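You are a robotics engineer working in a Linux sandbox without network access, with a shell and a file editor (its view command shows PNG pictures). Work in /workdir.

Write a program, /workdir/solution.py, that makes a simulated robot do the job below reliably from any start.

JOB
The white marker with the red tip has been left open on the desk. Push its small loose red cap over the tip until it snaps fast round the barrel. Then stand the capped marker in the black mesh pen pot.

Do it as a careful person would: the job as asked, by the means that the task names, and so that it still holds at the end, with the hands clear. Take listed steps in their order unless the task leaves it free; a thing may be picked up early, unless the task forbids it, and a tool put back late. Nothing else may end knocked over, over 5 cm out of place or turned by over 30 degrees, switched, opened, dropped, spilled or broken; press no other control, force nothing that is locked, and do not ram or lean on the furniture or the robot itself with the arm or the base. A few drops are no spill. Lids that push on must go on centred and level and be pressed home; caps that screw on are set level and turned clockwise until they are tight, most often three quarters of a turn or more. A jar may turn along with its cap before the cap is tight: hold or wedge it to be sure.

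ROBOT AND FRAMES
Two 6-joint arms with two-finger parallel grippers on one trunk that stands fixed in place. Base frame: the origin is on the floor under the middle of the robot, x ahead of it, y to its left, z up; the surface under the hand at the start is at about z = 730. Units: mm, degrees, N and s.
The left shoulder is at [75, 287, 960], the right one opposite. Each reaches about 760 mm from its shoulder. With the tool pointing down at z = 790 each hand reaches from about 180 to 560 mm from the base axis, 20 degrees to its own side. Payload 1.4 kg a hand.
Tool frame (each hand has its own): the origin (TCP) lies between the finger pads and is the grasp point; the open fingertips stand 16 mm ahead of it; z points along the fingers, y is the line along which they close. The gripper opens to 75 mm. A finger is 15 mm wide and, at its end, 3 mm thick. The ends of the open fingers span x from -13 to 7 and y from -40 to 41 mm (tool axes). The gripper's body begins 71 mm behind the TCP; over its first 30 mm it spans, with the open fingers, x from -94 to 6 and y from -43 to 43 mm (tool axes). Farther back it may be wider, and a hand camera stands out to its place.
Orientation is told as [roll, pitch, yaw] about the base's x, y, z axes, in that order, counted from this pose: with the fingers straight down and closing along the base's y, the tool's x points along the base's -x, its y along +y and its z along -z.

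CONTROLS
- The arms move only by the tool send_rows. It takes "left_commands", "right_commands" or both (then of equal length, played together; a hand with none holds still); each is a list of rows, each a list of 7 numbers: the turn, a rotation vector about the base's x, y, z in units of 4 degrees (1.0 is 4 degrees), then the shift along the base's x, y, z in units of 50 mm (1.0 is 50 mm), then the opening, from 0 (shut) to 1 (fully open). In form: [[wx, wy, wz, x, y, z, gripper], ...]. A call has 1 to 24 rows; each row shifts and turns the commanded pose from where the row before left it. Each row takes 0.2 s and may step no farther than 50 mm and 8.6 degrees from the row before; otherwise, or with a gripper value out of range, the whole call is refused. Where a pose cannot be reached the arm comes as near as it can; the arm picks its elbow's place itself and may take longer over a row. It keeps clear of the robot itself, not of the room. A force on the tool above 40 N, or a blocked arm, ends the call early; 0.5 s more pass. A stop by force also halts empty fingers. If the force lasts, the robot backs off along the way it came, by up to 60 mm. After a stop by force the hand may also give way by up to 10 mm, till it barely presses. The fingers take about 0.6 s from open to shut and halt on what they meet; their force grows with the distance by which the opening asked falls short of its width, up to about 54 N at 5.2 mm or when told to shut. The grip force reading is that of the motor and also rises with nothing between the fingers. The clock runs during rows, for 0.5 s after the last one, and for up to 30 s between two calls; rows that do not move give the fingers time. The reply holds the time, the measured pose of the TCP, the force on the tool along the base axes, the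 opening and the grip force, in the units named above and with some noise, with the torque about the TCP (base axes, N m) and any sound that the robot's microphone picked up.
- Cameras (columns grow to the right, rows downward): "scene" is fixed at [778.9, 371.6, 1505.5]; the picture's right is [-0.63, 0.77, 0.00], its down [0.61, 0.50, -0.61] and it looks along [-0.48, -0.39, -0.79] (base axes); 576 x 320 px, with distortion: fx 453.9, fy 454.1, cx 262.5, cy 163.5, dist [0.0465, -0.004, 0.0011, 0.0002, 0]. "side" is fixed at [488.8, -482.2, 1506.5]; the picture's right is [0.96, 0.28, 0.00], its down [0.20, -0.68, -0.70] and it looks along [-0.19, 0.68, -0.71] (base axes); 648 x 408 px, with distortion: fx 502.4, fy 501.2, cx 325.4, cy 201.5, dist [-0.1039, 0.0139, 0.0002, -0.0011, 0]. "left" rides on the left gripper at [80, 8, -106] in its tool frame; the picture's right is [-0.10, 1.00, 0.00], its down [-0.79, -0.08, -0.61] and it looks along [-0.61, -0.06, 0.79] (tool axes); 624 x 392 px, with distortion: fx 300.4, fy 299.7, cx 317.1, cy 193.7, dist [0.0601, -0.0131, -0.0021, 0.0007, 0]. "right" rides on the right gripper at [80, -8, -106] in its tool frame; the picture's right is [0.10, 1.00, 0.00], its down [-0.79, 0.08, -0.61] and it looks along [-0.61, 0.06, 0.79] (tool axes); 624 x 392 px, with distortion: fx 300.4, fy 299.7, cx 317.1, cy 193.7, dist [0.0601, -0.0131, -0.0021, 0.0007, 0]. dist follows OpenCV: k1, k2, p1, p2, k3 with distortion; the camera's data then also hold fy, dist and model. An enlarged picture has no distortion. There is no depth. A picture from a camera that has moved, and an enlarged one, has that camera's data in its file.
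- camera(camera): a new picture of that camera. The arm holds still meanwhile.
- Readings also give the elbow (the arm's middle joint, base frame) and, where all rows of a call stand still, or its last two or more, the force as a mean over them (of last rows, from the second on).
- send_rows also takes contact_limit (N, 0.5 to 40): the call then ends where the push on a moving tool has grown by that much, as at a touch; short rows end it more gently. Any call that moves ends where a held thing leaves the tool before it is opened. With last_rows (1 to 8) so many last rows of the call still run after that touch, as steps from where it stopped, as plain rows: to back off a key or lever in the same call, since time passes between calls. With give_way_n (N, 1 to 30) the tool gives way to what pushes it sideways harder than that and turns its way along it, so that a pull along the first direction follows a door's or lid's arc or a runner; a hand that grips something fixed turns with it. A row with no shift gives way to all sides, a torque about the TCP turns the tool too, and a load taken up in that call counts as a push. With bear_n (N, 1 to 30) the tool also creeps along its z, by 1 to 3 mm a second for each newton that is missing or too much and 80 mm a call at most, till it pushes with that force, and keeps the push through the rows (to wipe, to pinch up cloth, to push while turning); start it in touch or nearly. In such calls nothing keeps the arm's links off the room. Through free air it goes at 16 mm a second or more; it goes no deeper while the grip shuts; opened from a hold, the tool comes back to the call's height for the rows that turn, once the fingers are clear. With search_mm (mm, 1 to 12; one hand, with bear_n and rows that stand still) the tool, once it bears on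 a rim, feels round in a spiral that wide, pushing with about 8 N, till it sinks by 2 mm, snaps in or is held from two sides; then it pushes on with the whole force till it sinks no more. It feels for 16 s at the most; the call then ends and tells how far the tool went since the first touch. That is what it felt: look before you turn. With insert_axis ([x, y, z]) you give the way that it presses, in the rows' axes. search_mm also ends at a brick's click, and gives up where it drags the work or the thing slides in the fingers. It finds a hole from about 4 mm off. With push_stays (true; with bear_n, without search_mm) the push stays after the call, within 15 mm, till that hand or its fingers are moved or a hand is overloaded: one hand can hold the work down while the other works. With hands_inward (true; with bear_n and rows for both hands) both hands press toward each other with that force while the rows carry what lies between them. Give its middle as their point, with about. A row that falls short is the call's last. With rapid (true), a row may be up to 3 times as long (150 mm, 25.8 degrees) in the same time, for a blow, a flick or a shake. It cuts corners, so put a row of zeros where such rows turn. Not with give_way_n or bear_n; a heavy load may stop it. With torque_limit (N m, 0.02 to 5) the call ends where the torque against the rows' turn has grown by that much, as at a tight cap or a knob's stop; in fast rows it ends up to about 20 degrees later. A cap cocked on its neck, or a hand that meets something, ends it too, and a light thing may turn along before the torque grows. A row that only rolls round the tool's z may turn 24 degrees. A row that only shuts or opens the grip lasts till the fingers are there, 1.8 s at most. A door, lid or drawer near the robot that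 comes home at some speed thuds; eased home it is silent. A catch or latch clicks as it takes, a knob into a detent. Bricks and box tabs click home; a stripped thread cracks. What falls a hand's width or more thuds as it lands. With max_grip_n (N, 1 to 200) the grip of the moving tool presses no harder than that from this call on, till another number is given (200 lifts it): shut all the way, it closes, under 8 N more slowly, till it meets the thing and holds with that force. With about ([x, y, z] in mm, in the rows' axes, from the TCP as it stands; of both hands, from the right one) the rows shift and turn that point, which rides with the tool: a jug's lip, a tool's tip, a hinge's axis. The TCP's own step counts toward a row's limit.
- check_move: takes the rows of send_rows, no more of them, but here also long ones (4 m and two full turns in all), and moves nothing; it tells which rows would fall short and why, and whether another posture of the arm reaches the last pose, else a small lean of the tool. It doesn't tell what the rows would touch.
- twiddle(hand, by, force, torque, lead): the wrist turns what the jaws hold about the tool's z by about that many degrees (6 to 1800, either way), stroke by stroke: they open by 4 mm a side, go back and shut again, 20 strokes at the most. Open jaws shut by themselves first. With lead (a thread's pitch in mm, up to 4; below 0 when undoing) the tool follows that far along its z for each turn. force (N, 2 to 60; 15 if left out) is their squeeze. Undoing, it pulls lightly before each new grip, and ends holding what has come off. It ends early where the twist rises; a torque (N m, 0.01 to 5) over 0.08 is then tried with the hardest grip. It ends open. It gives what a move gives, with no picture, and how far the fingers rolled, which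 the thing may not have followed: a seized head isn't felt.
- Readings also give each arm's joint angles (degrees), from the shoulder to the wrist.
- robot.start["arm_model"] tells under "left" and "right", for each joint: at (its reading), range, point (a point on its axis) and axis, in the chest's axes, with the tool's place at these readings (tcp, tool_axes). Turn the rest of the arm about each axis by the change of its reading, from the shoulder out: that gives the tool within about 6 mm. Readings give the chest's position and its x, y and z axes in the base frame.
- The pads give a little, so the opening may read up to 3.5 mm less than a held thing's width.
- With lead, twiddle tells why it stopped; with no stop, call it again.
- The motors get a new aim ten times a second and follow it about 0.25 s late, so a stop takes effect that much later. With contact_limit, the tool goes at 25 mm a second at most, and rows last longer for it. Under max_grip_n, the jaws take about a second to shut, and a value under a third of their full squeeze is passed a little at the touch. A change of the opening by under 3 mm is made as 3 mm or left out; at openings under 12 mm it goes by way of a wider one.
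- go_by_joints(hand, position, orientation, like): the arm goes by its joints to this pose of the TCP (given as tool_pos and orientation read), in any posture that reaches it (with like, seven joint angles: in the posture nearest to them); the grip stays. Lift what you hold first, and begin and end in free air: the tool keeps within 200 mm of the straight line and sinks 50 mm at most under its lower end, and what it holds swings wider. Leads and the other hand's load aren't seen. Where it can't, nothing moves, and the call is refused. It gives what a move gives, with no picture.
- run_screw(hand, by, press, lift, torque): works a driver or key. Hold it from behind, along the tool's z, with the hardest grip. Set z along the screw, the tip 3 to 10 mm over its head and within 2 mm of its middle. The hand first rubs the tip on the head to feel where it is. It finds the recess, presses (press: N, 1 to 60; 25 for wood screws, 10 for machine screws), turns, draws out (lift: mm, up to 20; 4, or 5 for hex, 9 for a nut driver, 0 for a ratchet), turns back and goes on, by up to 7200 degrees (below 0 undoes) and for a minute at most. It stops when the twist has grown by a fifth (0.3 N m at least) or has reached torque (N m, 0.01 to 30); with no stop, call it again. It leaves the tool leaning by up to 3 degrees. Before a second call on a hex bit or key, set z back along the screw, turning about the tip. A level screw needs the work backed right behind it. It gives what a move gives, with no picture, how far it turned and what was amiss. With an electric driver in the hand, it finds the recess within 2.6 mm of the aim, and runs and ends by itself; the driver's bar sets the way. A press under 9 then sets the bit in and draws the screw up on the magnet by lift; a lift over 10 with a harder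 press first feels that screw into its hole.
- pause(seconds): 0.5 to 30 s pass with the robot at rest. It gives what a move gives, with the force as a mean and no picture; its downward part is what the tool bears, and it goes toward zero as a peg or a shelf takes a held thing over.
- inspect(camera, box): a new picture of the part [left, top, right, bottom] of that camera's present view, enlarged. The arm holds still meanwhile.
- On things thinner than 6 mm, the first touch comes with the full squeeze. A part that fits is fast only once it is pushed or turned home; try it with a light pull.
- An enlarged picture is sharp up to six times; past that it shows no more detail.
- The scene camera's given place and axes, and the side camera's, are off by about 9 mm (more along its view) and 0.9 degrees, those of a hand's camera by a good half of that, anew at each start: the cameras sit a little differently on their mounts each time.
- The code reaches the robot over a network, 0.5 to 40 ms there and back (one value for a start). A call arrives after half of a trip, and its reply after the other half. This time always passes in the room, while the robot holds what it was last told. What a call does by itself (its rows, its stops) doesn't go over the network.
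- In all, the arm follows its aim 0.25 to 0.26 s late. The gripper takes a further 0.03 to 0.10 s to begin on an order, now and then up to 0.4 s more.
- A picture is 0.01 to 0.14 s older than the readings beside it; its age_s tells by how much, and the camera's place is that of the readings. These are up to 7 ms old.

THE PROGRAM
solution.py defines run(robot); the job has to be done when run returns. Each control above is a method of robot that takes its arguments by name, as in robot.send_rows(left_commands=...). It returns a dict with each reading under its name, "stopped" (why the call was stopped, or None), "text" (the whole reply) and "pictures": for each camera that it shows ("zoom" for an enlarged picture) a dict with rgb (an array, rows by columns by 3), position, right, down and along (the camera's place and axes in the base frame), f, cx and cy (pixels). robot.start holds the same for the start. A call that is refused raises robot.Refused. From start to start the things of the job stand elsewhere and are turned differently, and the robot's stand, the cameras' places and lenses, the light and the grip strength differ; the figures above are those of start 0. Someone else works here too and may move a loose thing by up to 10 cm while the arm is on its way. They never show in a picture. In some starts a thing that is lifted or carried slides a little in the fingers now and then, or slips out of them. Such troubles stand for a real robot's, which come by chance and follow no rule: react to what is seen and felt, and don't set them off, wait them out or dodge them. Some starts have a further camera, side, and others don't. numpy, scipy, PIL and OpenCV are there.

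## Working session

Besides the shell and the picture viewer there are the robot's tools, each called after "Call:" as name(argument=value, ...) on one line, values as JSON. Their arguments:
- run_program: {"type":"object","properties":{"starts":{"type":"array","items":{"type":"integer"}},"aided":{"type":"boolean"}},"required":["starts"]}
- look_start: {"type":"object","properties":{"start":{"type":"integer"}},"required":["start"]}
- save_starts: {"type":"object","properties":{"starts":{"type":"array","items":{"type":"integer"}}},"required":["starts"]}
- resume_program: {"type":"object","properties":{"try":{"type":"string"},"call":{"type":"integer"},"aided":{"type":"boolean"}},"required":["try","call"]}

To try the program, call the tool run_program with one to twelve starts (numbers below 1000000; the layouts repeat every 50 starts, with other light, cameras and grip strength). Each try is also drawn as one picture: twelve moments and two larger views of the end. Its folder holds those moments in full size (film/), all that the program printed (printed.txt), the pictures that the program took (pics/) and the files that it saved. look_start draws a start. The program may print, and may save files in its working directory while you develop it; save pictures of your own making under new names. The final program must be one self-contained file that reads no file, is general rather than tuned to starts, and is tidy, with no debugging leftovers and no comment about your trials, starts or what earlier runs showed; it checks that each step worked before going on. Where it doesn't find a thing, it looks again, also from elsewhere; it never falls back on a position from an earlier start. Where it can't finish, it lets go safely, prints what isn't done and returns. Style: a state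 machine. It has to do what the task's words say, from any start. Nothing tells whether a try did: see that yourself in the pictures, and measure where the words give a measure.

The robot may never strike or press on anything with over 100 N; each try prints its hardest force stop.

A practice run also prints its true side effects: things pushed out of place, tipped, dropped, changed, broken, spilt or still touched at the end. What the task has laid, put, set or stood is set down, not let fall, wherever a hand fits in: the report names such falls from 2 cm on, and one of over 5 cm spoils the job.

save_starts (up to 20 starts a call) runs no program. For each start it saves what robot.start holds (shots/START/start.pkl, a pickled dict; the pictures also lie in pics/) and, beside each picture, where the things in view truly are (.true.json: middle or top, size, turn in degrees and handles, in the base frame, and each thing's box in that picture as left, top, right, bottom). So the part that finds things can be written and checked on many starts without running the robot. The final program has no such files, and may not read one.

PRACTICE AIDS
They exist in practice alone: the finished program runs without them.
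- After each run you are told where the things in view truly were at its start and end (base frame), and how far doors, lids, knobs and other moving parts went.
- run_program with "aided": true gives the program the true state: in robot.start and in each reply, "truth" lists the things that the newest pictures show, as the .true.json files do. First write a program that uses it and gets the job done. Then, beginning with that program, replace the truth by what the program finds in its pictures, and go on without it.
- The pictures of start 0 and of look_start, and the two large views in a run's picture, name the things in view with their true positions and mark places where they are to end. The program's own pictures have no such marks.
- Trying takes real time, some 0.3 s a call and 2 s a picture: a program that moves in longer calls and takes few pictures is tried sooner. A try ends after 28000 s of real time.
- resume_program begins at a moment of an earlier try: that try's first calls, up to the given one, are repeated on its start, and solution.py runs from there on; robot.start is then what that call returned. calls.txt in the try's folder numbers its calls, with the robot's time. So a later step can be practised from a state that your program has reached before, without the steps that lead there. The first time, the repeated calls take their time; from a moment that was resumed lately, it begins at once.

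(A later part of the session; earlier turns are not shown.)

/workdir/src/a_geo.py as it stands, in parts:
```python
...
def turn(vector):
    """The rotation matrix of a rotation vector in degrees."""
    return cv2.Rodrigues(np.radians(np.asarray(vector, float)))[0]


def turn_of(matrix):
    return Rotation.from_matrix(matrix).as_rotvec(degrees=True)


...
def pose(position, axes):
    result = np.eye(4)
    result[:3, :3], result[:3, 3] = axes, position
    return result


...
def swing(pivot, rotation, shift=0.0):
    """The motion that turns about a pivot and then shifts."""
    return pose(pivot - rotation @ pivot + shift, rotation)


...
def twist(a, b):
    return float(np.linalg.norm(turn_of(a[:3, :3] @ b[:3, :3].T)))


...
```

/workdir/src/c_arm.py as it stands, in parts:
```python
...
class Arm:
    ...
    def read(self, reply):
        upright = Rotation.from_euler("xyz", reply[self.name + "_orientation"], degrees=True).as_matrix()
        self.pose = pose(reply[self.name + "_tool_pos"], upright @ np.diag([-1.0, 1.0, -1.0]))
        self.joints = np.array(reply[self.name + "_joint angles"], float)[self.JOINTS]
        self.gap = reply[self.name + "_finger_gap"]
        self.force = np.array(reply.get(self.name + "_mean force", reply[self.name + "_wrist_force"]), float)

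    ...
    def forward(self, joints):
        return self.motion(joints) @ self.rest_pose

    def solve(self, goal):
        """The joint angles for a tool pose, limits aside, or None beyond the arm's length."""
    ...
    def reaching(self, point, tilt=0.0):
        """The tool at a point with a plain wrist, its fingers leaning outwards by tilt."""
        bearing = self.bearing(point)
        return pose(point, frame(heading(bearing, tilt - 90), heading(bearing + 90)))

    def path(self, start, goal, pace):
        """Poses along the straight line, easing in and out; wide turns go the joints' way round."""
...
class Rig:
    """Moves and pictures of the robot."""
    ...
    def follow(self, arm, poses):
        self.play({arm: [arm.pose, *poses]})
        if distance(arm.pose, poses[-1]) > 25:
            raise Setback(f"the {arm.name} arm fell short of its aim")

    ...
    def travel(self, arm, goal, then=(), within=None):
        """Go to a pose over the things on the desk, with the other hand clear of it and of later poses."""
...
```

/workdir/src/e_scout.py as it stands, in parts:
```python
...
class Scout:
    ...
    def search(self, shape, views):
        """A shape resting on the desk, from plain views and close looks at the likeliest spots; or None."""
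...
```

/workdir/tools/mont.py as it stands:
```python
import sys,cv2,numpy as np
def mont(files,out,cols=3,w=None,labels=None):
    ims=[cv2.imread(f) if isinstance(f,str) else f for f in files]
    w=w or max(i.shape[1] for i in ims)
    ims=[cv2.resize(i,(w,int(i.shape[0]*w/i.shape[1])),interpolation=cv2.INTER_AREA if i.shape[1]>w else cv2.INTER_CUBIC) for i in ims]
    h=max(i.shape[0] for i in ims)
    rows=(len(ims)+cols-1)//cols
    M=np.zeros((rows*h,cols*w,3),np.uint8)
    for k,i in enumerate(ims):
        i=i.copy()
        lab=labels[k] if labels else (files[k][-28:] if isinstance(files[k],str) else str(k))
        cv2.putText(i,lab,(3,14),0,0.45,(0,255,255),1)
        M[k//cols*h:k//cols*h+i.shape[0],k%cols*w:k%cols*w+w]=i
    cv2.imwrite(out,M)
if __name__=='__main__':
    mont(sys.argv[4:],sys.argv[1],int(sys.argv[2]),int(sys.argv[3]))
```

Call:
run_program(starts=[6,4,5,10,11,12], aided=true)

```text
start 6: the program ran to its end; ended at 195 s after 174 calls; force stops 0; side effects: none; picture: runs/018_start6/film.png
truly, at the start (base frame, mm): marker middle [366.0, -21.0, 739.0], turned -90.0 degrees; pen pot middle [626.0, 30.0, 779.0], turned 176.0 degrees; marker cap middle [450.0, -182.0, 750.0], turned -90.0 degrees; ink pad lid middle [360.0, 240.0, 742.0], turned to -0.0 degrees (shut 0.0, open 170.0); dial middle [550.0, -120.0, 778.0], turned to 0.0 degrees (shut 0.0, open 355.0); ink pad middle [364.0, 240.0, 735.0], turned -90.0 degrees; kitchen timer middle [550.0, -120.0, 747.0], turned -90.0 degrees; headphones middle [400.0, -420.0, 767.0], turned -70.0 degrees; pencil middle [580.0, -300.0, 734.0], turned -80.0 degrees; eraser middle [560.0, -380.0, 736.0], turned -65.0 degrees
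truly, at the end (base frame, mm): marker middle [620.0, 40.0, 797.0], turned 30.0 degrees; pen pot middle [626.0, 30.0, 779.0], turned 176.0 degrees; marker cap middle [620.0, 38.0, 849.0], turned -74.0 degrees; dial middle [550.0, -120.0, 778.0], turned to 0.0 degrees (shut 0.0, open 355.0); kitchen timer middle [550.0, -120.0, 747.0], turned -90.0 degrees; pencil middle [580.0, -300.0, 734.0], turned -80.0 degrees; headphones middle [400.0, -420.0, 767.0], turned -70.0 degrees; eraser middle [560.0, -380.0, 736.0], turned -65.0 degrees; ink pad lid middle [360.0, 240.0, 742.0], turned to -0.0 degrees (shut 0.0, open 170.0); ink pad middle [364.0, 240.0, 735.0], turned -90.0 degrees; hole punch lever middle [780.0, -241.0, 788.0], turned to -0.0 degrees (shut 0.0, open 16.0); stapler arm middle [761.0, -60.0, 771.0], turned to -0.0 degrees (shut 0.0, open 9.0); calculator middle [670.0, -450.0, 740.0], turned -98.0 degrees; rubber stamp middle [750.0, 180.0, 769.0], turned 0.0 degrees; stapler middle [760.0, -60.0, 746.0], turned -10.0 degrees; hole punch middle [790.0, -240.0, 749.0], turned -85.0 degrees
truly, parts that move: ink pad lid turns from 0 (shut) to 170 (open) degrees: -0 at the start, -0 to -0 on the way, -0 at the end; dial turns from 0 (shut) to 355 (open) degrees: 0 at the start, 0 to 0 on the way, 0 at the end; hole punch lever turns from 0 (shut) to 16 (open) degrees: -0 at the start, -0 to -0 on the way, -0 at the end; stapler arm turns from 0 (shut) to 9 (open) degrees: -0 at the start, -0 to -0 on the way, -0 at the end
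Done: the capped marker stands in the pot.

start 4: the program ran to its end; ended at 206 s after 189 calls; force stops 0; side effects: none; picture: runs/018_start4/film.png
truly, at the start (base frame, mm): marker middle [367.0, 29.0, 739.0], turned -90.0 degrees; pen pot middle [621.0, 153.0, 779.0], turned 91.0 degrees; marker cap middle [450.0, -132.0, 750.0], turned -90.0 degrees; ink pad lid middle [360.0, 290.0, 742.0], turned to -0.0 degrees (shut 0.0, open 170.0); ink pad middle [364.0, 290.0, 735.0], turned -90.0 degrees; dial middle [550.0, -70.0, 778.0], turned to 0.0 degrees (shut 0.0, open 355.0); kitchen timer middle [550.0, -70.0, 747.0], turned -90.0 degrees; headphones middle [400.0, -370.0, 767.0], turned -70.0 degrees
truly, at the end (base frame, mm): marker middle [629.0, 152.0, 794.0], turned 58.0 degrees; pen pot middle [621.0, 153.0, 779.0], turned 91.0 degrees; marker cap middle [652.0, 143.0, 840.0], turned -88.0 degrees; dial middle [550.0, -70.0, 778.0], turned to 0.0 degrees (shut 0.0, open 355.0); kitchen timer middle [550.0, -70.0, 747.0], turned -90.0 degrees; ink pad lid middle [360.0, 290.0, 742.0], turned to -0.0 degrees (shut 0.0, open 170.0); ink pad middle [364.0, 290.0, 735.0], turned -90.0 degrees; pencil middle [580.0, -250.0, 734.0], turned -80.0 degrees; headphones middle [400.0, -370.0, 767.0], turned -70.0 degrees; stapler arm middle [761.0, -10.0, 771.0], turned to -0.0 degrees (shut 0.0, open 9.0); eraser middle [560.0, -330.0, 736.0], turned -65.0 degrees; rubber stamp middle [750.0, 230.0, 769.0], turned 0.0 degrees; stapler middle [760.0, -10.0, 746.0], turned -10.0 degrees
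truly, parts that move: ink pad lid turns from 0 (shut) to 170 (open) degrees: -0 at the start, -0 to -0 on the way, -0 at the end; dial turns from 0 (shut) to 355 (open) degrees: 0 at the start, 0 to 0 on the way, 0 at the end; hole punch lever turns from 0 (shut) to 16 (open) degrees: -0 at the start, -0 to -0 on the way, -0 at the end; stapler arm turns from 0 (shut) to 9 (open) degrees: -0 at the start, -0 to -0 on the way, -0 at the end
Done: the capped marker stands in the pot.

start 5: the program ran to its end; ended at 166 s after 143 calls; force stops 0; side effects: none; picture: runs/018_start5/film.png
truly, at the start (base frame, mm): marker middle [367.0, 29.0, 739.0], turned -90.0 degrees; pen pot middle [499.0, 55.0, 779.0], turned -72.0 degrees; marker cap middle [450.0, -132.0, 750.0], turned -90.0 degrees; headphones middle [400.0, -370.0, 767.0], turned -70.0 degrees; dial middle [550.0, -70.0, 778.0], turned to 0.0 degrees (shut 0.0, open 355.0); ink pad lid middle [360.0, 290.0, 742.0], turned to -0.0 degrees (shut 0.0, open 170.0); ink pad middle [364.0, 290.0, 735.0], turned -90.0 degrees; kitchen timer middle [550.0, -70.0, 747.0], turned -90.0 degrees; pencil middle [580.0, -250.0, 734.0], turned -80.0 degrees; eraser middle [560.0, -330.0, 736.0], turned -65.0 degrees
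truly, at the end (base frame, mm): marker middle [492.0, 63.0, 797.0], turned 71.0 degrees; pen pot middle [499.0, 55.0, 779.0], turned -72.0 degrees; marker cap middle [493.0, 62.0, 849.0], turned -66.0 degrees; dial middle [550.0, -70.0, 778.0], turned to 0.0 degrees (shut 0.0, open 355.0); kitchen timer middle [550.0, -70.0, 747.0], turned -90.0 degrees; headphones middle [400.0, -370.0, 767.0], turned -70.0 degrees; ink pad lid middle [360.0, 290.0, 742.0], turned to -0.0 degrees (shut 0.0, open 170.0); ink pad middle [364.0, 290.0, 735.0], turned -90.0 degrees; pencil middle [580.0, -250.0, 734.0], turned -80.0 degrees; eraser middle [560.0, -330.0, 736.0], turned -65.0 degrees
truly, parts that move: dial turns from 0 (shut) to 355 (open) degrees: 0 at the start, 0 to 0 on the way, 0 at the end; ink pad lid turns from 0 (shut) to 170 (open) degrees: -0 at the start, -0 to -0 on the way, -0 at the end; hole punch lever turns from 0 (shut) to 16 (open) degrees: -0 at the start, -0 to -0 on the way, -0 at the end; stapler arm turns from 0 (shut) to 9 (open) degrees: -0 at the start, -0 to -0 on the way, -0 at the end
Done: the capped marker stands in the pot.

start 10: the program ran to its end; ended at 172 s after 143 calls; force stops 0; side effects: none; picture: runs/018_start10/film.png
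truly, at the start (base frame, mm): marker middle [366.0, -21.0, 739.0], turned -90.0 degrees; pen pot middle [458.0, 180.0, 779.0], turned -88.0 degrees; ink pad lid middle [360.0, 240.0, 742.0], turned to -0.0 degrees (shut 0.0, open 170.0); ink pad middle [364.0, 240.0, 735.0], turned -90.0 degrees; marker cap middle [450.0, -182.0, 750.0], turned -90.0 degrees; dial middle [550.0, -120.0, 778.0], turned to 0.0 degrees (shut 0.0, open 355.0); headphones middle [400.0, -420.0, 767.0], turned -70.0 degrees; kitchen timer middle [550.0, -120.0, 747.0], turned -90.0 degrees; pencil middle [580.0, -300.0, 734.0], turned -80.0 degrees; desk bell middle [340.0, 460.0, 761.0], turned -90.0 degrees; eraser middle [560.0, -380.0, 736.0], turned -65.0 degrees
truly, at the end (base frame, mm): marker middle [469.0, 157.0, 797.0], turned -20.0 degrees; pen pot middle [458.0, 180.0, 779.0], turned -88.0 degrees; marker cap middle [471.0, 158.0, 849.0], turned 28.0 degrees; ink pad lid middle [360.0, 240.0, 742.0], turned to -0.0 degrees (shut 0.0, open 170.0); ink pad middle [364.0, 240.0, 735.0], turned -90.0 degrees; dial middle [550.0, -120.0, 778.0], turned to 0.0 degrees (shut 0.0, open 355.0); kitchen timer middle [550.0, -120.0, 747.0], turned -90.0 degrees; pencil middle [580.0, -300.0, 734.0], turned -80.0 degrees; headphones middle [400.0, -420.0, 767.0], turned -70.0 degrees; eraser middle [560.0, -380.0, 736.0], turned -65.0 degrees; desk bell middle [340.0, 460.0, 761.0], turned -90.0 degrees; hole punch lever middle [780.0, -241.0, 788.0], turned to -0.0 degrees (shut 0.0, open 16.0); stapler arm middle [761.0, -60.0, 771.0], turned to -0.0 degrees (shut 0.0, open 9.0)
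truly, parts that move: ink pad lid turns from 0 (shut) to 170 (open) degrees: -0 at the start, -0 to -0 on the way, -0 at the end; dial turns from 0 (shut) to 355 (open) degrees: 0 at the start, 0 to 0 on the way, 0 at the end; hole punch lever turns from 0 (shut) to 16 (open) degrees: -0 at the start, -0 to -0 on the way, -0 at the end; stapler arm turns from 0 (shut) to 9 (open) degrees: -0 at the start, -0 to -0 on the way, -0 at the end
Done: the capped marker stands in the pot.

start 11: the program ran to its end; ended at 181 s after 157 calls; force stops 0; side effects: none; picture: runs/018_start11/film.png
truly, at the start (base frame, mm): marker middle [417.0, 29.0, 739.0], turned -90.0 degrees; pen pot middle [645.0, 58.0, 779.0], turned 46.0 degrees; ink pad lid middle [410.0, 290.0, 742.0], turned to -0.0 degrees (shut 0.0, open 170.0); marker cap middle [500.0, -132.0, 750.0], turned -90.0 degrees; ink pad middle [414.0, 290.0, 735.0], turned -90.0 degrees; headphones middle [450.0, -370.0, 767.0], turned -70.0 degrees; dial middle [600.0, -70.0, 778.0], turned to 0.0 degrees (shut 0.0, open 355.0); kitchen timer middle [600.0, -70.0, 747.0], turned -90.0 degrees; pencil middle [630.0, -250.0, 734.0], turned -80.0 degrees
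truly, at the end (base frame, mm): marker middle [641.0, 46.0, 797.0], turned 61.0 degrees; pen pot middle [645.0, 58.0, 779.0], turned 46.0 degrees; marker cap middle [642.0, 44.0, 849.0], turned -74.0 degrees; dial middle [600.0, -70.0, 778.0], turned to 0.0 degrees (shut 0.0, open 355.0); kitchen timer middle [600.0, -70.0, 747.0], turned -90.0 degrees; pencil middle [630.0, -250.0, 734.0], turned -80.0 degrees; eraser middle [610.0, -330.0, 736.0], turned -65.0 degrees; headphones middle [450.0, -370.0, 767.0], turned -70.0 degrees; hole punch lever middle [830.0, -191.0, 788.0], turned to -0.0 degrees (shut 0.0, open 16.0); ink pad lid middle [410.0, 290.0, 742.0], turned to -0.0 degrees (shut 0.0, open 170.0); ink pad middle [414.0, 290.0, 735.0], turned -90.0 degrees; stapler arm middle [811.0, -10.0, 771.0], turned to -0.0 degrees (shut 0.0, open 9.0); calculator middle [720.0, -400.0, 740.0], turned -98.0 degrees; hole punch middle [840.0, -190.0, 749.0], turned -85.0 degrees; stapler middle [810.0, -10.0, 746.0], turned -10.0 degrees
truly, parts that move: ink pad lid turns from 0 (shut) to 170 (open) degrees: -0 at the start, -0 to -0 on the way, -0 at the end; dial turns from 0 (shut) to 355 (open) degrees: 0 at the start, 0 to 0 on the way, 0 at the end; hole punch lever turns from 0 (shut) to 16 (open) degrees: -0 at the start, -0 to -0 on the way, -0 at the end; stapler arm turns from 0 (shut) to 9 (open) degrees: -0 at the start, -0 to -0 on the way, -0 at the end
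Done: the capped marker stands in the pot.

start 12: the program ran to its end; ended at 167 s after 142 calls; force stops 0; side effects: none; picture: runs/018_start12/film.png
truly, at the start (base frame, mm): marker middle [317.0, 29.0, 739.0], turned -90.0 degrees; pen pot middle [459.0, 156.0, 779.0], turned -8.0 degrees; marker cap middle [400.0, -132.0, 750.0], turned -90.0 degrees; ink pad lid middle [310.0, 290.0, 742.0], turned to -0.0 degrees (shut 0.0, open 170.0); ink pad middle [314.0, 290.0, 735.0], turned -90.0 degrees; dial middle [500.0, -70.0, 778.0], turned to 0.0 degrees (shut 0.0, open 355.0); kitchen timer middle [500.0, -70.0, 747.0], turned -90.0 degrees; headphones middle [350.0, -370.0, 767.0], turned -70.0 degrees; pencil middle [530.0, -250.0, 734.0], turned -80.0 degrees; eraser middle [510.0, -330.0, 736.0], turned -65.0 degrees
truly, at the end (base frame, mm): marker middle [464.0, 145.0, 797.0], turned -23.0 degrees; pen pot middle [459.0, 156.0, 779.0], turned -8.0 degrees; marker cap middle [463.0, 143.0, 849.0], turned -98.0 degrees; ink pad lid middle [310.0, 290.0, 742.0], turned to -0.0 degrees (shut 0.0, open 170.0); ink pad middle [314.0, 290.0, 735.0], turned -90.0 degrees; dial middle [500.0, -70.0, 778.0], turned to 0.0 degrees (shut 0.0, open 355.0); kitchen timer middle [500.0, -70.0, 747.0], turned -90.0 degrees; headphones middle [350.0, -370.0, 767.0], turned -70.0 degrees
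truly, parts that move: ink pad lid turns from 0 (shut) to 170 (open) degrees: -0 at the start, -0 to -0 on the way, -0 at the end; dial turns from 0 (shut) to 355 (open) degrees: 0 at the start, 0 to 0 on the way, 0 at the end; hole punch lever turns from 0 (shut) to 16 (open) degrees: -0 at the start, -0 to -0 on the way, -0 at the end; stapler arm turns from 0 (shut) to 9 (open) degrees: -0 at the start, -0 to -0 on the way, -0 at the end
Done: the capped marker stands in the pot.
```

```bash
cd /workdir && cat > tools/rep.py <<'E'
import sys,glob,os,re
ds=sorted(glob.glob('/workdir/runs/*'),key=lambda d:(d.split('/')[-1][:3],int(d.split('start')[-1])))[-int(sys.argv[1]):]
for d in ds:
    L=open(d+'/log.txt').read().splitlines() if os.path.exists(d+'/log.txt') else []
    P=open(d+'/printed.txt').read().strip().splitlines()
    f=[float(re.search(r'sight \D+ ([\d.]+)',l).group(1)) for l in L if l.startswith('sight')]
    sn=[l.split()[1] for l in L if l.startswith('ramp') and 'snap' in l][:1]
    jf=[max(eval(l[l.rindex('['):])) for l in L if l.startswith('joint')]
    pf=[l.split(']')[1].split()[0] for l in L if l.startswith('pot')]
    T=[]
    for l in L:
        if l.startswith('TRUE'):
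            t={n:c for n,c,_ in eval(l[5:])}
            if 'marker' in t and 'pen pot' in t: T.append([round(a-b) for a,b in zip(t['marker'],t['pen pot'])])
    print(os.path.basename(d),'|',P[-1][:150].replace(': the capped marker stands in the pot.','') if P else '','| sight',sorted(f)[:2],'joint',jf,'snap',*sn,'pot',*pf,T or '',' ; '.join(l[7:] for l in L if l.startswith('in pot')))
    st=''
    for l in L:
        if l.startswith('=='): st=l.split()[1]
        if l.startswith(('SETBACK','STOP','MISSES')) or (l.startswith('TEXT') and l!="TEXT ['heard: snap']"): print('    ',st,l[:170])
E
python3 tools/rep.py 6
```

```text
018_start4 | Done | sight [0.78, 0.79] joint [0.87, 0.9, 0.9] snap 10.0 pot 0.85 0.88 0.82 0.78 [[-5, 0, 131], [-6, 0, 19]] left 0.91 [ 33.  -9. 108.] 24
     turn_round MISSES [11.2, 5.4] [ 46.9  43.8  97.9  38.9  91.  -93.3] [-3.1  3.1  1.2]
     take_capped STOP stopped in row 10 (left hand): the held thing left the tool; the commanded pose is now the measured one
     take_capped SETBACK the capped marker slipped out of the fingers
     take_capped STOP stopped in row 8 (left hand): the held thing left the tool; the commanded pose is now the measured one
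     take_capped SETBACK the capped marker slipped out of the fingers
     take_capped MISSES [2.7, 2.4, 2.1, 1.6, 6.1] [34.1 64.1 59.2 58.3 88.8 58.6] [-7.3  5.6  1. ]
018_start5 | Done | sight [0.7, 0.81] joint [0.87, 0.91] snap 13.0 pot 0.89 0.87 0.87 0.79 [[-13, 10, 129], [-11, 8, 19]] left 0.9 [ -8.   8. 120.] 2
     take_cap MISSES [3.2, 3.6, 3.4, 3.7, 5.2] [ 22.2  41.3  95.7  33.4  70.5 -70.2] [-1.3 -0.7 -2.1]
018_start6 | Done | sight [0.0, 0.83] joint [0.67, 0.65, 0.66, 0.75, 0.8, 0.7, 0.72] snap 10.0 pot 0.89 0.88 0.88 0.8 [[-16, 11, 130], [-11, 11, 19]] left 0.9 [  0.  10. 116.] 6
     take_cap MISSES [5.9, 5.5] [ 15.5  35.1 110.2  17.8  72.1 -52.8] [ 2.6  1.8 -2.1]
     take_marker SETBACK the marker is no longer where it was seen
     slide_on SETBACK the cap caught on the tip
018_start10 | Done | sight [0.76, 0.81] joint [0.95, 0.74] snap 10.0 pot 0.72 0.91 0.9 0.81 [[9, -15, 145], [12, -16, 19]] left 0.95 [ 12. -24. 117.] 4
     take_marker MISSES [6.2, 6.0] [44.3 56.7 70.7 54.2 89.3 37.3] [ 4.8 -3.7 -0.3]
     take_marker MISSES [6.2, 6.0, 6.4] [44.1 56.8 70.6 54.3 89.1 37. ] [-1.7  0.6 -0.8]
     take_marker MISSES [6.2, 6.0, 6.4, 5.1] [44.1 56.7 70.6 54.2 89.2 37.2] [-0.6  1.1 -3. ]
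018_start11 | Done | sight [0.79, 0.79] joint [0.87, 0.87, 0.9, 0.89] snap 10.0 pot 0.85 0.91 0.86 0.81 [[-2, -11, 134], [0, -12, 19]] left 0.9 [  2. -12. 116.] 3
     turn_round TEXT ['left hand out of reach, approached as far as the arm can: row 22 (row 22: joint 4 at its end (1 is at the shoulder); short by 1.0 mm and 3.0 degrees)']
     take_capped MISSES [3.1, 5.2] [25.5 53.5 77.  50.2 90.8 82. ] [-8.4  3.6  1.9]
018_start12 | Done | sight [0.0, 0.76] joint [0.7, 0.74, 0.81] snap 10.0 pot 0.78 0.91 0.83 0.78 [[3, -7, 136], [6, -9, 19]] left 0.88 [ 10. -11. 115.] 1
     take_marker SETBACK the marker is no longer where it was seen
```

```bash
cd /workdir/runs; for s in 4 5 6 10 11 12; do ls 018_start$s/pics/*right*.png | tail -2 | head -1; done > /tmp/l; ls 018_start4/pics | tail -12 | tr '\n' ' '; python3 ../tools/mont.py /workdir/viz/m.png 3 520 $(cat /tmp/l); grep -E "^(joint|bring|  single|SETB|meeting)" 018_start6/log.txt | cut -c1-160;  sed -n '/== take_capped/,/== carry/p' 018_start4/log.txt | grep -E "^(gap|recog|grip|STOP)" | cut -c1-120
```

```text
199_zoom.json 199_zoom.png 200_right.json 200_right.png 209_right.json 209_right.png 215_left.json 215_left.png 216_zoom.json 216_zoom.png 217_zoom.json 217_zoom.png SETBACK the marker is no longer where it was seen
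meeting 0.7 [494. -81. 900.] (array([-0.61, -0.35,  0.71]), array([25., 57., 62., 35., 47., 88.]), array([ 27.,  10., 127., -11., 105.,  62.]), 29)
bring 45 [ 0.8 -0.  45.5] [1.8 1.6 1. ] [-0.4 -0.6  1.3]
  single [-0.8  0.1 42.8] 0.7 1.0 1.0 own 1.0 [15.4  0.1  6.5]
joint [-1.8  0.3 44.1] 1.0 [0.67, 0.12, 0.65, 0.27, 0.07, 0.28, 0.12, 0.29, 0.25]
bring 37 [ 0.8  1.6 37.5] [-0.7  0.1  2.2] [-0.4 -1.5  1.1]
  single [ 1.8  2.5 36.6] 0.6 1.0 1.0 own 0.92 [15.5  0.1  6.4]
joint [ 0.4  2.9 38.6] 1.1 [0.54, 0.53, 0.65, 0.18, 0.61, 0.2, 0.09, 0.05, 0.08]
bring 37 [-0.4 -0.7 37.2] [-1.  -0.9  1.9] [-0.7 -0.9  1.7]
  single [ 1.7 -1.9 35.6] 0.4 1.0 1.0 own 0.94 [15.4  0.1  6.5]
joint [ 1.  -1.7 36.7] 0.3 [0.61, 0.59, 0.66, 0.06, 0.57, 0.13, 0.1, 0.06, 0.08]
bring 37 [-0.8 -1.1 36.9] [-0.5 -0.7 -1. ] [-0.4  0.   1.7]
  single [-0.5 -1.4 35. ] 0.4 1.0 1.0 own 0.93 [15.4  0.1  6.5]
joint [-1.6 -1.1 36.7] 0.5 [0.74, 0.21, 0.75, 0.16, 0.65, 0.23, 0.09, 0.01, 0.07]
bring 37 [-1.  -0.2 36.8] [-2.2 -1.7 -3.1] [-0.4 -0.5  0.5]
  single [ 0.2 -1.1 35.1] 0.4 1.0 1.0 own 0.93 [15.4  0.1  6.4]
joint [-0.8 -0.8 36.5] 0.2 [0.8, 0.72, 0.73, 0.08, 0.62, 0.13, 0.1, 0.05, 0.07]
bring 25 [ 1.4  1.5 27.9] [-2.5 -2.9  0.4] [ 1.2 -0.3  1.4]
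bring 12 [ 2.1  1.5 19.3] [-4.4 -2.8  1.1] [1.7 0.1 1.5]
bring 0 [ 2.  -2.  17.9] [-7.2 -2.4  2.1] [2.4 1.9 0.2]
SETBACK the cap caught on the tip
meeting 0.64 [494. -81. 900.] (array([-0.43, -0.75,  0.5 ]), array([25., 52., 58., 58., 71., 92.]), array([ 22.,  22., 133., -44.,  74.,  54.]), 34)
bring 45 [-1.  -1.3 44.8] [ 2.5  0.8 -2.6] [-0.5  0.3  1.2]
  single [-0.1 -4.1 43.4] 0.9 0.97 1.0 own 1.0 [15.4  0.1  6.5]
joint [ 0.7 -3.9 42.8] 2.7 [0.7, 0.67, 0.63, 0.28, 0.11, 0.4, 0.12, 0.46, 0.11]
bring 37 [-0.4 -0.2 37. ] [ 0.2 -0.8  3.1] [0.  0.3 1. ]
  single [ 1.3  0.  35.5] 1.0 1.0 1.0 own 0.94 [15.4  0.1  6.4]
joint [ 0.8 -0.1 35.7] 0.4 [0.72, 0.33, 0.61, 0.36, 0.04, 0.41, 0.16, 0.01, 0.18]
bring 25 [-3.6 -3.5 27.1] [-2.  -1.   2.3] [-0.4  0.1  1.1]
bring 12 [-0.2  0.3 12.8] [-2.  -2.4  1.1] [0.1 0.7 1.6]
bring 0 [-0.1 -1.5  0.6] [-5.1 -2.8  4.1] [0.4 0.4 1.1]
grip 1.0 (array([-0.77, -0.64,  0.  ]), 0)
gap 18.0 54.4 miss [ 1.  -0.2 -0.5] 0.3 F [ 0.17 -0.16  1.55]
STOP stopped in row 10 (left hand): the held thing left the tool; the commanded pose is now the measured one
recognise capped marker [372. 119. 744.] ['0.88/0.48', '0.95/0.00', '0.94/0.55', '0.37/0.00'] [0.85 0.52 0.11]
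grip 1.0 (array([-0.85, -0.52, -0.11]), -20)
gap 18.0 53.8 miss [ 0.5 -0.7  0.5] 0.3 F [-5.78  1.5   2.63]
STOP stopped in row 8 (left hand): the held thing left the tool; the commanded pose is now the measured one
recognise capped marker [421.   4. 744.] ['0.82/0.00', '0.84/0.25', '0.34/0.03', '0.37/0.41'] [ 0.92  0.38 -0.03]
grip 0.31 (array([-0.92, -0.38,  0.03]), 0)
gap 16.8 54.0 miss [-1.  -0.9  2.9] 0.2 F [ 0.37 -0.39  1.05]
```

View /workdir/viz/m.png

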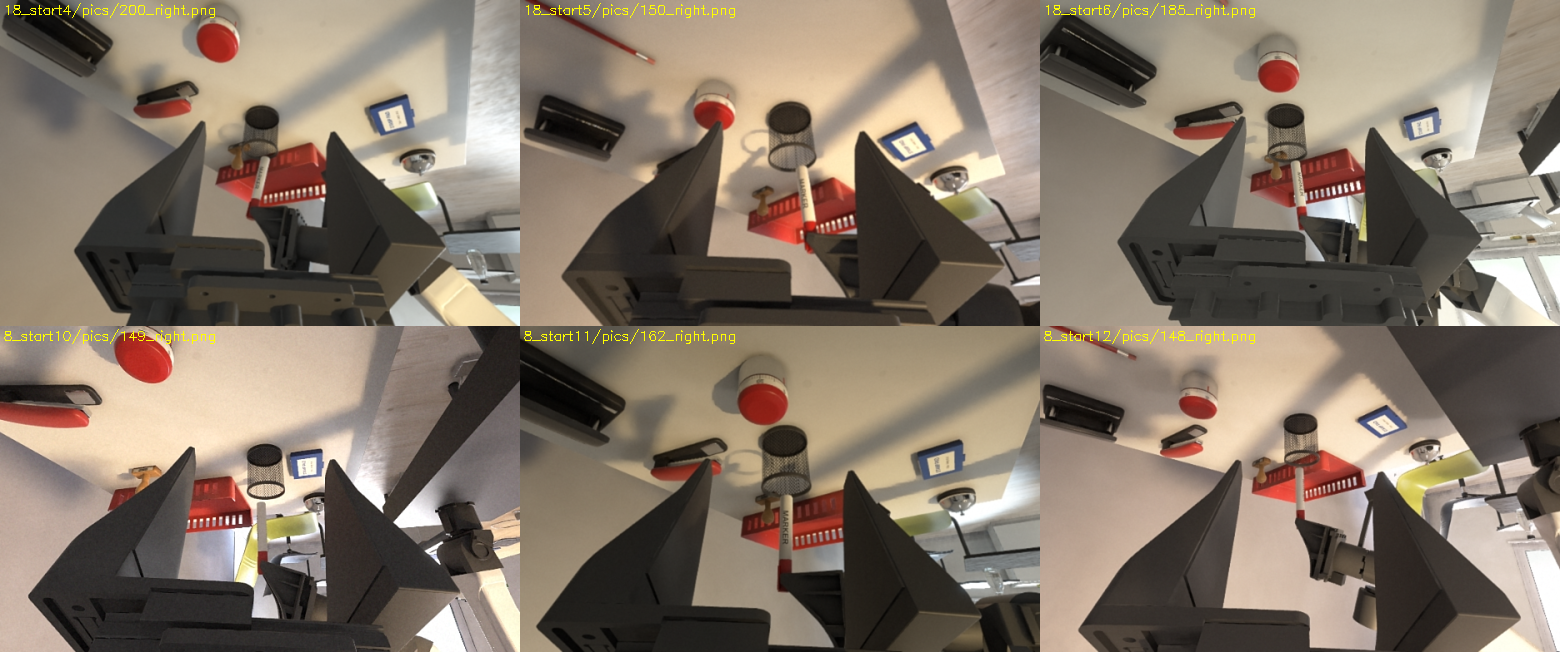

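```bash
cd /workdir/runs; python3 - <<'E'
import glob,re
for d in sorted(glob.glob('01[678]*')):
    L=open(d+'/log.txt').read().splitlines(); st=''; out=[]
    for i,l in enumerate(L):
        if l.startswith('=='): st=l.split()[1]
        if st=='take_capped' and l.startswith('gap'):
            n=L[i+1]
            out.append(l[:42].replace('miss','')+' -> '+(n[n.index('in tool')+8:] if n.startswith('sight') else n[:22]))
    for o in out: print(d,o)
E
grep -n "send_rows" 018_start4/calls.txt | sed -n '58,70p' | cut -c1-120; grep -n "== take_capped" 018_start4/log.txt
```

```text
016_start1 gap 17.9 54.4  [1.3 1.2 1.9] 2.7 F [-1 -> [25.2  0.3 18.3] [-0.94 -0.   -0.34]
017_start2 gap 19.2 50.4  [-1.6 -2.5  0. ] 8.3 F  -> [24.7  1.   6.7] [-1.    0.    0.02]
017_start3 gap 18.0 49.7  [-0.2 -1.7 -0.7] 0.4 F  -> [22.1 -0.5 19. ] [-0.93  0.01 -0.37]
017_start4 gap 17.2 54.3  [ 0.6 -1.  -1.2] 0.6 F  -> [25.5 -0.1  7.5] [-1.    0.01  0.03]
017_start5 gap 18.2 52.2  [1.6 0.3 1.7] 0.6 F [-2 -> [25.2  0.3 18.9] [-0.95 -0.01 -0.32]
017_start7 gap 18.0 54.5  [-1.5 -0.5  1.2] 0.2 F  -> [24.8  0.6 11.8] [-0.99 -0.02 -0.14]
017_start8 gap 18.2 57.1  [-0.4  0.1 -1.2] 0.1 F  -> [23.9  0.8  8.5] [-1.   -0.01 -0.01]
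017_start9 gap 20.4 51.3  [-0.7 -0.2  0.4] 1.8 F  -> STOP stopped in row 7 
017_start9 gap 20.1 51.2  [-1.5 -4.  -0.6] 4.0 F  -> SETBACK the left arm f
018_start10 gap 18.2 59.8  [-0.  -0.3  0.6] 0.2 F  -> [22.8 -0.6 17.5] [-0.94  0.01 -0.33]
018_start11 gap 17.0 59.8  [0.1 0.1 3.4] 0.4 F [-4 -> [25.5  0.1 10.9] [-1.   -0.01  0.03]
018_start12 gap 20.5 58.2  [-0.9  0.9  1.2] 0.4 F  -> [23.3  1.4 17.5] [-0.95  0.   -0.3 ]
018_start4 gap 18.0 54.4  [ 1.  -0.2 -0.5] 0.3 F  -> STOP stopped in row 10
018_start4 gap 18.0 53.8  [ 0.5 -0.7  0.5] 0.3 F  -> STOP stopped in row 8 
018_start4 gap 16.8 54.0  [-1.  -0.9  2.9] 0.2 F  -> [25.5  0.2 13. ] [-1.   -0.    0.01]
018_start5 gap 17.5 51.8  [-0.8  2.   2.1] 0.6 F  -> [23.4 -0.1 17.7] [-0.96  0.01 -0.29]
018_start6 gap 18.8 59.7  [-1.4 -1.8  1.3] 0.7 F  -> [23.4  0.8 18.5] [-0.95  0.   -0.32]
80:80 81.2 s send_rows
81:81 83.4 s send_rows
82:82 84.7 s send_rows
83:83 86.0 s send_rows
84:84 87.0 s send_rows
85:85 88.7 s send_rows
87:87 90.8 s send_rows
88:88 91.8 s send_rows
89:89 92.5 s send_rows
90:90 97.8 s send_rows
91:91 103.0 s send_rows
92:92 105.3 s send_rows
93:93 106.0 s send_rows
59:== take_capped 112.4
70:== take_capped 136.2
82:== take_capped 152.7
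```

```bash
cd /workdir; sed -n '108,121p' runs/018_start4/calls.txt | cut -c1-150; cp solution.py /tmp/sol_keep.py; cat > solution.py <<'E'
import cv2, numpy as np
def run(robot):
    def shot(k):
        p=robot.inspect(camera='left',box=[234,130,400,234])['pictures']['zoom']
        cv2.imwrite(f'x{k:02d}.jpg',p['rgb'][...,::-1])
    shot(0)
    for k in range(1,8):
        r=robot.send_rows(left_commands=[[0,0,0,0,0,0.2,0]]*2)
        print(k,r['left_tool_pos'],r['left_finger_gap'],r['stopped']); shot(k)
E
```

```text
108 127.7 s inspect
109 129.0 s send_rows
110 130.1 s send_rows
111 131.0 s send_rows
112 133.8 s send_rows
113 134.7 s send_rows
114 135.4 s send_rows
115 136.2 s send_rows
116 136.2 s camera
117 136.2 s camera
118 136.2 s camera
119 136.3 s camera
120 136.6 s inspect
121 138.6 s send_rows
```

Call:
resume_program(try="018_start4", call=111, aided=true)

```text
start 4: the program ran to its end; ended at 138 s after 15 calls; force stops 0; side effects: none; picture: runs/019_start4/film.png
truly, at the start (base frame, mm): marker middle [367.0, 29.0, 739.0], turned -90.0 degrees; pen pot middle [621.0, 153.0, 779.0], turned 91.0 degrees; marker cap middle [450.0, -132.0, 750.0], turned -90.0 degrees; ink pad lid middle [360.0, 290.0, 742.0], turned to -0.0 degrees (shut 0.0, open 170.0); ink pad middle [364.0, 290.0, 735.0], turned -90.0 degrees; dial middle [550.0, -70.0, 778.0], turned to 0.0 degrees (shut 0.0, open 355.0); kitchen timer middle [550.0, -70.0, 747.0], turned -90.0 degrees; headphones middle [400.0, -370.0, 767.0], turned -70.0 degrees
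truly, at the end (base frame, mm): marker middle [372.0, 30.0, 739.0], turned 134.0 degrees; pen pot middle [621.0, 153.0, 779.0], turned 91.0 degrees; marker cap middle [409.0, 66.0, 738.0], turned -46.0 degrees; dial middle [550.0, -70.0, 778.0], turned to 0.0 degrees (shut 0.0, open 355.0); kitchen timer middle [550.0, -70.0, 747.0], turned -90.0 degrees; ink pad lid middle [360.0, 290.0, 742.0], turned to -0.0 degrees (shut 0.0, open 170.0); pencil middle [580.0, -250.0, 734.0], turned -80.0 degrees; headphones middle [400.0, -370.0, 767.0], turned -70.0 degrees; eraser middle [560.0, -330.0, 736.0], turned -65.0 degrees; stapler arm middle [761.0, -10.0, 771.0], turned to -0.0 degrees (shut 0.0, open 9.0); stapler middle [760.0, -10.0, 746.0], turned -10.0 degrees; rubber stamp middle [750.0, 230.0, 769.0], turned 0.0 degrees; hole punch lever middle [780.0, -191.0, 788.0], turned to -0.0 degrees (shut 0.0, open 16.0); calculator middle [670.0, -400.0, 740.0], turned -98.0 degrees; hole punch middle [790.0, -190.0, 749.0], turned -85.0 degrees
truly, parts that move: ink pad lid turns from 0 (shut) to 170 (open) degrees: -0 at the start, -0 to -0 on the way, -0 at the end; dial turns from 0 (shut) to 355 (open) degrees: 0 at the start, 0 to 0 on the way, 0 at the end; hole punch lever turns from 0 (shut) to 16 (open) degrees: -0 at the start, -0 to -0 on the way, -0 at the end; stapler arm turns from 0 (shut) to 9 (open) degrees: -0 at the start, -0 to -0 on the way, -0 at the end
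1 [406.1, 55.6, 755.6] 18.0 None
2 [404.5, 56.5, 775.1] 17.6 None
3 [404.9, 56.3, 795.1] 17.6 None
4 [406.1, 55.9, 815.5] 18.8 None
5 [405.9, 55.9, 818.3] 0.0 stopped in row 1 (left hand): the held thing left the tool; the commanded pose is now the measured one
6 [401.9, 58.2, 830.4] 0.0 None
7 [402.6, 58.3, 851.1] 0.0 None
```

```bash
cd /workdir/runs/019_start4; python3 ../../tools/mont.py /workdir/viz/m.png 3 480 x00.jpg x01.jpg x02.jpg x03.jpg x04.jpg x05.jpg
```

```text
(no output)
```

View /workdir/viz/m.png

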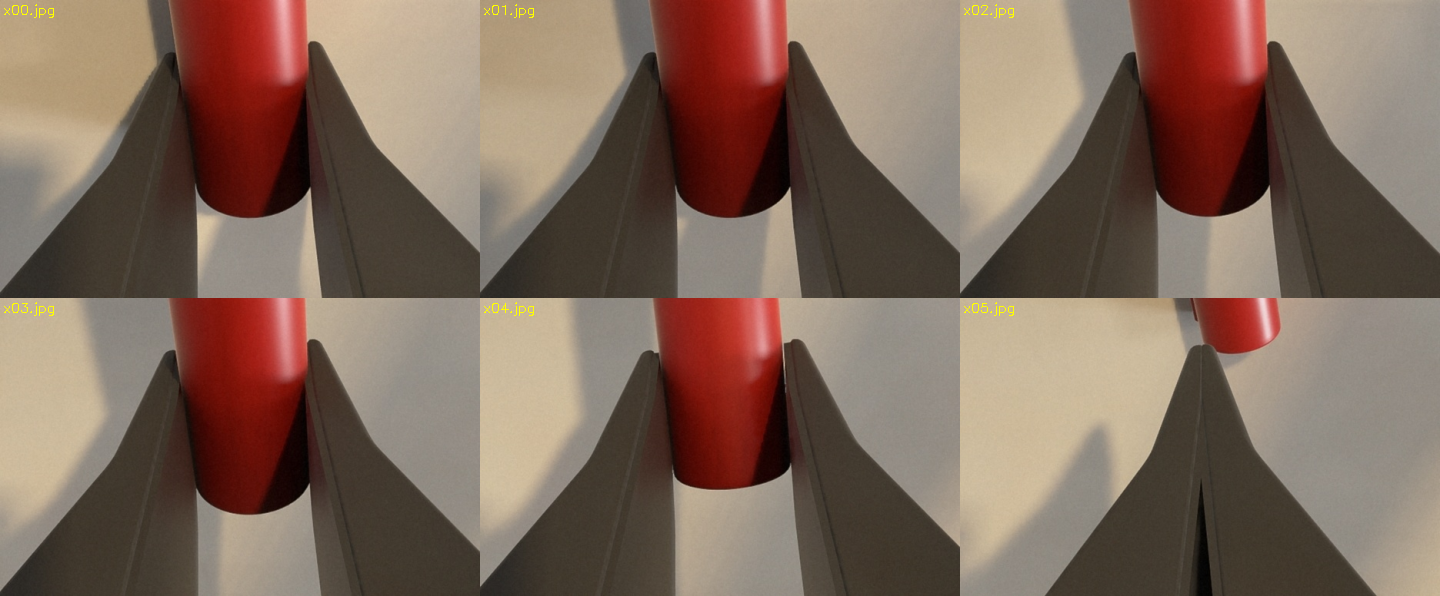

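```bash
cd /workdir; cp /tmp/sol_keep.py solution.py; cd runs; python3 - <<'E'
import glob,re
for d in sorted(glob.glob('01[678]*')):
    L=open(d+'/log.txt').read().splitlines(); st=''; out=[]
    for i,l in enumerate(L):
        if l.startswith('=='): st=l.split()[1]
        if l.startswith('sight') and (L[i-1].startswith('gap') or st in('turn_round','carry_to_pot')):
            m=re.search(r'moved \[(.*?)\] ([\d.]+)',l); v=[float(x) for x in m.group(1).split()]
            out.append(f"{st[:9]} {sum(x*x for x in v)**.5:.1f}/{float(m.group(2)):.0f}")
    print(d,' '.join(out[:6]))
E
```

```text
016_start1 take_cap 9.3/2 take_mark 1.4/1 turn_roun 0.5/2 take_capp 3.2/3 carry_to_ 0.1/1
017_start2 take_cap 0.9/0 take_mark 1.8/1 turn_roun 1.8/6 take_capp 10.1/1 carry_to_ 0.4/0 carry_to_ 0.2/0
017_start3 take_cap 1.7/1 take_mark 1.5/1 turn_roun 2.4/2 take_capp 1.0/2 carry_to_ 1.7/2 carry_to_ 0.1/0
017_start4 take_cap 1.5/0 take_mark 1.1/0 turn_roun 1.2/0 take_capp 1.8/2 carry_to_ 0.4/0 carry_to_ 0.1/0
017_start5 take_cap 0.4/0 take_mark 1.6/1 turn_roun 3.7/10 take_capp 1.6/1 carry_to_ 0.3/1 carry_to_ 0.0/0
017_start6 take_cap 0.3/0 take_mark 0.9/1
017_start7 take_cap 7.8/1 take_mark 1.1/2 turn_roun 1.3/2 take_capp 3.2/2 carry_to_ 0.6/0 carry_to_ 0.2/0
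017_start8 take_cap 0.4/1 take_mark 1.2/1 turn_roun 1.2/1 take_capp 1.4/0 carry_to_ 0.5/0 carry_to_ 1.0/1
017_start9 take_cap 0.1/0 take_mark 0.3/1 turn_roun 1.3/1 carry_to_ 3.7/2
018_start10 take_cap 0.9/0 take_mark 0.8/0 turn_roun 1.7/2 take_capp 1.1/1 carry_to_ 0.2/0
018_start11 take_cap 1.4/2 take_mark 1.2/0 turn_roun 1.1/1 take_capp 2.8/2 carry_to_ 2.1/1
018_start12 take_cap 0.2/1 take_mark 2.0/1 turn_roun 2.7/2 take_capp 2.3/2 carry_to_ 0.3/0
018_start4 take_cap 0.6/0 take_mark 1.0/0 turn_roun 0.8/0 take_capp 1.8/1 carry_to_ 0.1/0
018_start5 take_cap 0.1/0 take_mark 1.9/1 turn_roun 2.0/2 take_capp 2.6/3 carry_to_ 0.4/1
018_start6 take_cap 1.0/2 take_mark 2.9/1 turn_roun 2.5/3 take_capp 1.4/2 carry_to_ 0.5/1
```

```bash
cd /workdir; cat src/a_geo.py src/b_vis.py src/c_arm.py src/z_dbg.py > solution.py; cat >> solution.py <<'E'

def run(robot):
    rig=Rig(robot); rng=np.random.default_rng(1); log=[]
    arm=rig.right
    for base in (arm.reaching(np.array([430.,-120,880]),20), arm.forward(np.array([27.,10,127,-11,105,62]))):
        rig.travel(arm,base)
        for k in range(9):
            for gain in (1.0,0.6,-1):
                goal=swing(base[:3,3],turn(rng.normal(0,1,3)),rng.normal(0,5,3))@base
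                rig.follow(arm,arm.path(arm.pose,goal,6.))
                e=[(goal-arm.pose)[:3,3]]; tw=[twist(goal,arm.pose)]
                for c in range(4):
                    g=abs(gain)
                    if gain<0:
                        # joint space: full step for stuck joints, half after a sign flip
                        err=arm.solve(goal)-arm.solve(arm.pose)
                        gg=np.full(6,0.7) if c==0 else np.where(err*prev<0,0.5,1.0)
                        prev=err
                        aim=arm.forward(arm.solve(arm.pose)+gg*err)
                    else:
                        aim=pose(arm.pose[:3,3]+g*e[-1],turn(g*turn_of(goal[:3,:3]@arm.pose[:3,:3].T))@arm.pose[:3,:3])
                    rig.follow(arm,arm.path(arm.pose,aim,6.))
                    e.append((goal-arm.pose)[:3,3]); tw.append(twist(goal,arm.pose))
                log.append((gain,np.linalg.norm(e,axis=1),tw))
    for gain in (1.0,0.6,-1):
        E=np.array([l[1] for l in log if l[0]==gain]); T=np.array([l[2] for l in log if l[0]==gain])
        print(gain,E.mean(0).round(2),E.max(0).round(1),np.minimum.accumulate(E,1).mean(0).round(2),T.mean(0).round(2))
E
```

```text
(no output)
```

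Call:
run_program(starts=[10,6], aided=true)

```text
start 10: the program ran to its end; ended at 235 s after 272 calls; force stops 0; side effects: none; picture: runs/020_start10/film.png
truly, at the start (base frame, mm): marker middle [366.0, -21.0, 739.0], turned -90.0 degrees; pen pot middle [458.0, 180.0, 779.0], turned -88.0 degrees; ink pad lid middle [360.0, 240.0, 742.0], turned to -0.0 degrees (shut 0.0, open 170.0); ink pad middle [364.0, 240.0, 735.0], turned -90.0 degrees; marker cap middle [450.0, -182.0, 750.0], turned -90.0 degrees; dial middle [550.0, -120.0, 778.0], turned to 0.0 degrees (shut 0.0, open 355.0); headphones middle [400.0, -420.0, 767.0], turned -70.0 degrees; kitchen timer middle [550.0, -120.0, 747.0], turned -90.0 degrees; pencil middle [580.0, -300.0, 734.0], turned -80.0 degrees; desk bell middle [340.0, 460.0, 761.0], turned -90.0 degrees; eraser middle [560.0, -380.0, 736.0], turned -65.0 degrees
truly, at the end (base frame, mm): marker middle [366.0, -21.0, 739.0], turned -90.0 degrees; pen pot middle [458.0, 180.0, 779.0], turned -88.0 degrees; dial middle [550.0, -120.0, 778.0], turned to 0.0 degrees (shut 0.0, open 355.0); marker cap middle [450.0, -182.0, 750.0], turned -90.0 degrees; kitchen timer middle [550.0, -120.0, 747.0], turned -90.0 degrees; pencil middle [580.0, -300.0, 734.0], turned -80.0 degrees; ink pad lid middle [360.0, 240.0, 742.0], turned to -0.0 degrees (shut 0.0, open 170.0); ink pad middle [364.0, 240.0, 735.0], turned -90.0 degrees; stapler arm middle [761.0, -60.0, 771.0], turned to -0.0 degrees (shut 0.0, open 9.0); eraser middle [560.0, -380.0, 736.0], turned -65.0 degrees; stapler middle [760.0, -60.0, 746.0], turned -10.0 degrees; hole punch lever middle [780.0, -241.0, 788.0], turned to -0.0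 degrees (shut 0.0, open 16.0); headphones middle [400.0, -420.0, 767.0], turned -70.0 degrees; hole punch middle [790.0, -240.0, 749.0], turned -85.0 degrees; rubber stamp middle [750.0, 180.0, 769.0], turned 0.0 degrees; desk bell middle [340.0, 460.0, 761.0], turned -90.0 degrees
truly, parts that move: ink pad lid turns from 0 (shut) to 170 (open) degrees: -0 at the start, -0 to -0 on the way, -0 at the end; dial turns from 0 (shut) to 355 (open) degrees: 0 at the start, 0 to 0 on the way, 0 at the end; stapler arm turns from 0 (shut) to 9 (open) degrees: -0 at the start, -0 to -0 on the way, -0 at the end; hole punch lever turns from 0 (shut) to 16 (open) degrees: -0 at the start, -0 to -0 on the way, -0 at the end
1.0 [4.5  1.73 1.28 1.34 1.73] [8.5 5.3 2.6 2.4 3.3] [4.5  1.73 1.11 0.95 0.83] [0.76 0.37 0.29 0.25 0.28]
0.6 [4.29 2.13 1.44 1.14 0.92] [8.9 6.2 4.  3.2 1.7] [4.29 2.11 1.38 1.1  0.85] [0.78 0.38 0.26 0.22 0.22]
-1 [4.81 2.14 1.44 1.38 1.32] [9.4 3.7 3.7 2.7 3.4] [4.81 2.11 1.23 1.09 0.88] [0.78 0.46 0.24 0.22 0.25]

start 6: the program ran to its end; ended at 231 s after 272 calls; force stops 0; side effects: none; picture: runs/020_start6/film.png
truly, at the start (base frame, mm): marker middle [366.0, -21.0, 739.0], turned -90.0 degrees; pen pot middle [626.0, 30.0, 779.0], turned 176.0 degrees; marker cap middle [450.0, -182.0, 750.0], turned -90.0 degrees; ink pad lid middle [360.0, 240.0, 742.0], turned to -0.0 degrees (shut 0.0, open 170.0); dial middle [550.0, -120.0, 778.0], turned to 0.0 degrees (shut 0.0, open 355.0); ink pad middle [364.0, 240.0, 735.0], turned -90.0 degrees; kitchen timer middle [550.0, -120.0, 747.0], turned -90.0 degrees; headphones middle [400.0, -420.0, 767.0], turned -70.0 degrees; pencil middle [580.0, -300.0,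 734.0], turned -80.0 degrees; eraser middle [560.0, -380.0, 736.0], turned -65.0 degrees
truly, at the end (base frame, mm): marker middle [366.0, -21.0, 739.0], turned -90.0 degrees; pen pot middle [626.0, 30.0, 779.0], turned 176.0 degrees; dial middle [550.0, -120.0, 778.0], turned to 0.0 degrees (shut 0.0, open 355.0); marker cap middle [450.0, -182.0, 750.0], turned -90.0 degrees; kitchen timer middle [550.0, -120.0, 747.0], turned -90.0 degrees; pencil middle [580.0, -300.0, 734.0], turned -80.0 degrees; stapler arm middle [761.0, -60.0, 771.0], turned to -0.0 degrees (shut 0.0, open 9.0); eraser middle [560.0, -380.0, 736.0], turned -65.0 degrees; ink pad lid middle [360.0, 240.0, 742.0], turned to -0.0 degrees (shut 0.0, open 170.0); stapler middle [760.0, -60.0, 746.0], turned -10.0 degrees; ink pad middle [364.0, 240.0, 735.0], turned -90.0 degrees; hole punch lever middle [780.0, -241.0, 788.0], turned to -0.0 degrees (shut 0.0, open 16.0); headphones middle [400.0, -420.0, 767.0], turned -70.0 degrees; hole punch middle [790.0, -240.0, 749.0], turned -85.0 degrees; rubber stamp middle [750.0, 180.0, 769.0], turned 0.0 degrees; calculator middle [670.0, -450.0, 740.0], turned -98.0 degrees
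truly, parts that move: ink pad lid turns from 0 (shut) to 170 (open) degrees: -0 at the start, -0 to -0 on the way, -0 at the end; dial turns from 0 (shut) to 355 (open) degrees: 0 at the start, 0 to 0 on the way, 0 at the end; stapler arm turns from 0 (shut) to 9 (open) degrees: -0 at the start, -0 to -0 on the way, -0 at the end; hole punch lever turns from 0 (shut) to 16 (open) degrees: -0 at the start, -0 to -0 on the way, -0 at the end
1.0 [4.72 1.78 1.45 1.65 1.2 ] [8.5 4.6 4.5 3.4 2.5] [4.72 1.76 1.36 1.09 0.88] [0.72 0.36 0.31 0.3  0.27]
0.6 [4.95 2.86 1.6  1.27 1.13] [10.7  5.7  2.9  2.7  2.5] [4.95 2.63 1.45 1.14 0.94] [0.76 0.47 0.3  0.27 0.25]
-1 [4.96 2.23 1.65 1.45 1.26] [11.4  4.4  5.3  3.   2.5] [4.96 2.22 1.47 1.17 1.02] [0.65 0.42 0.27 0.24 0.27]
```

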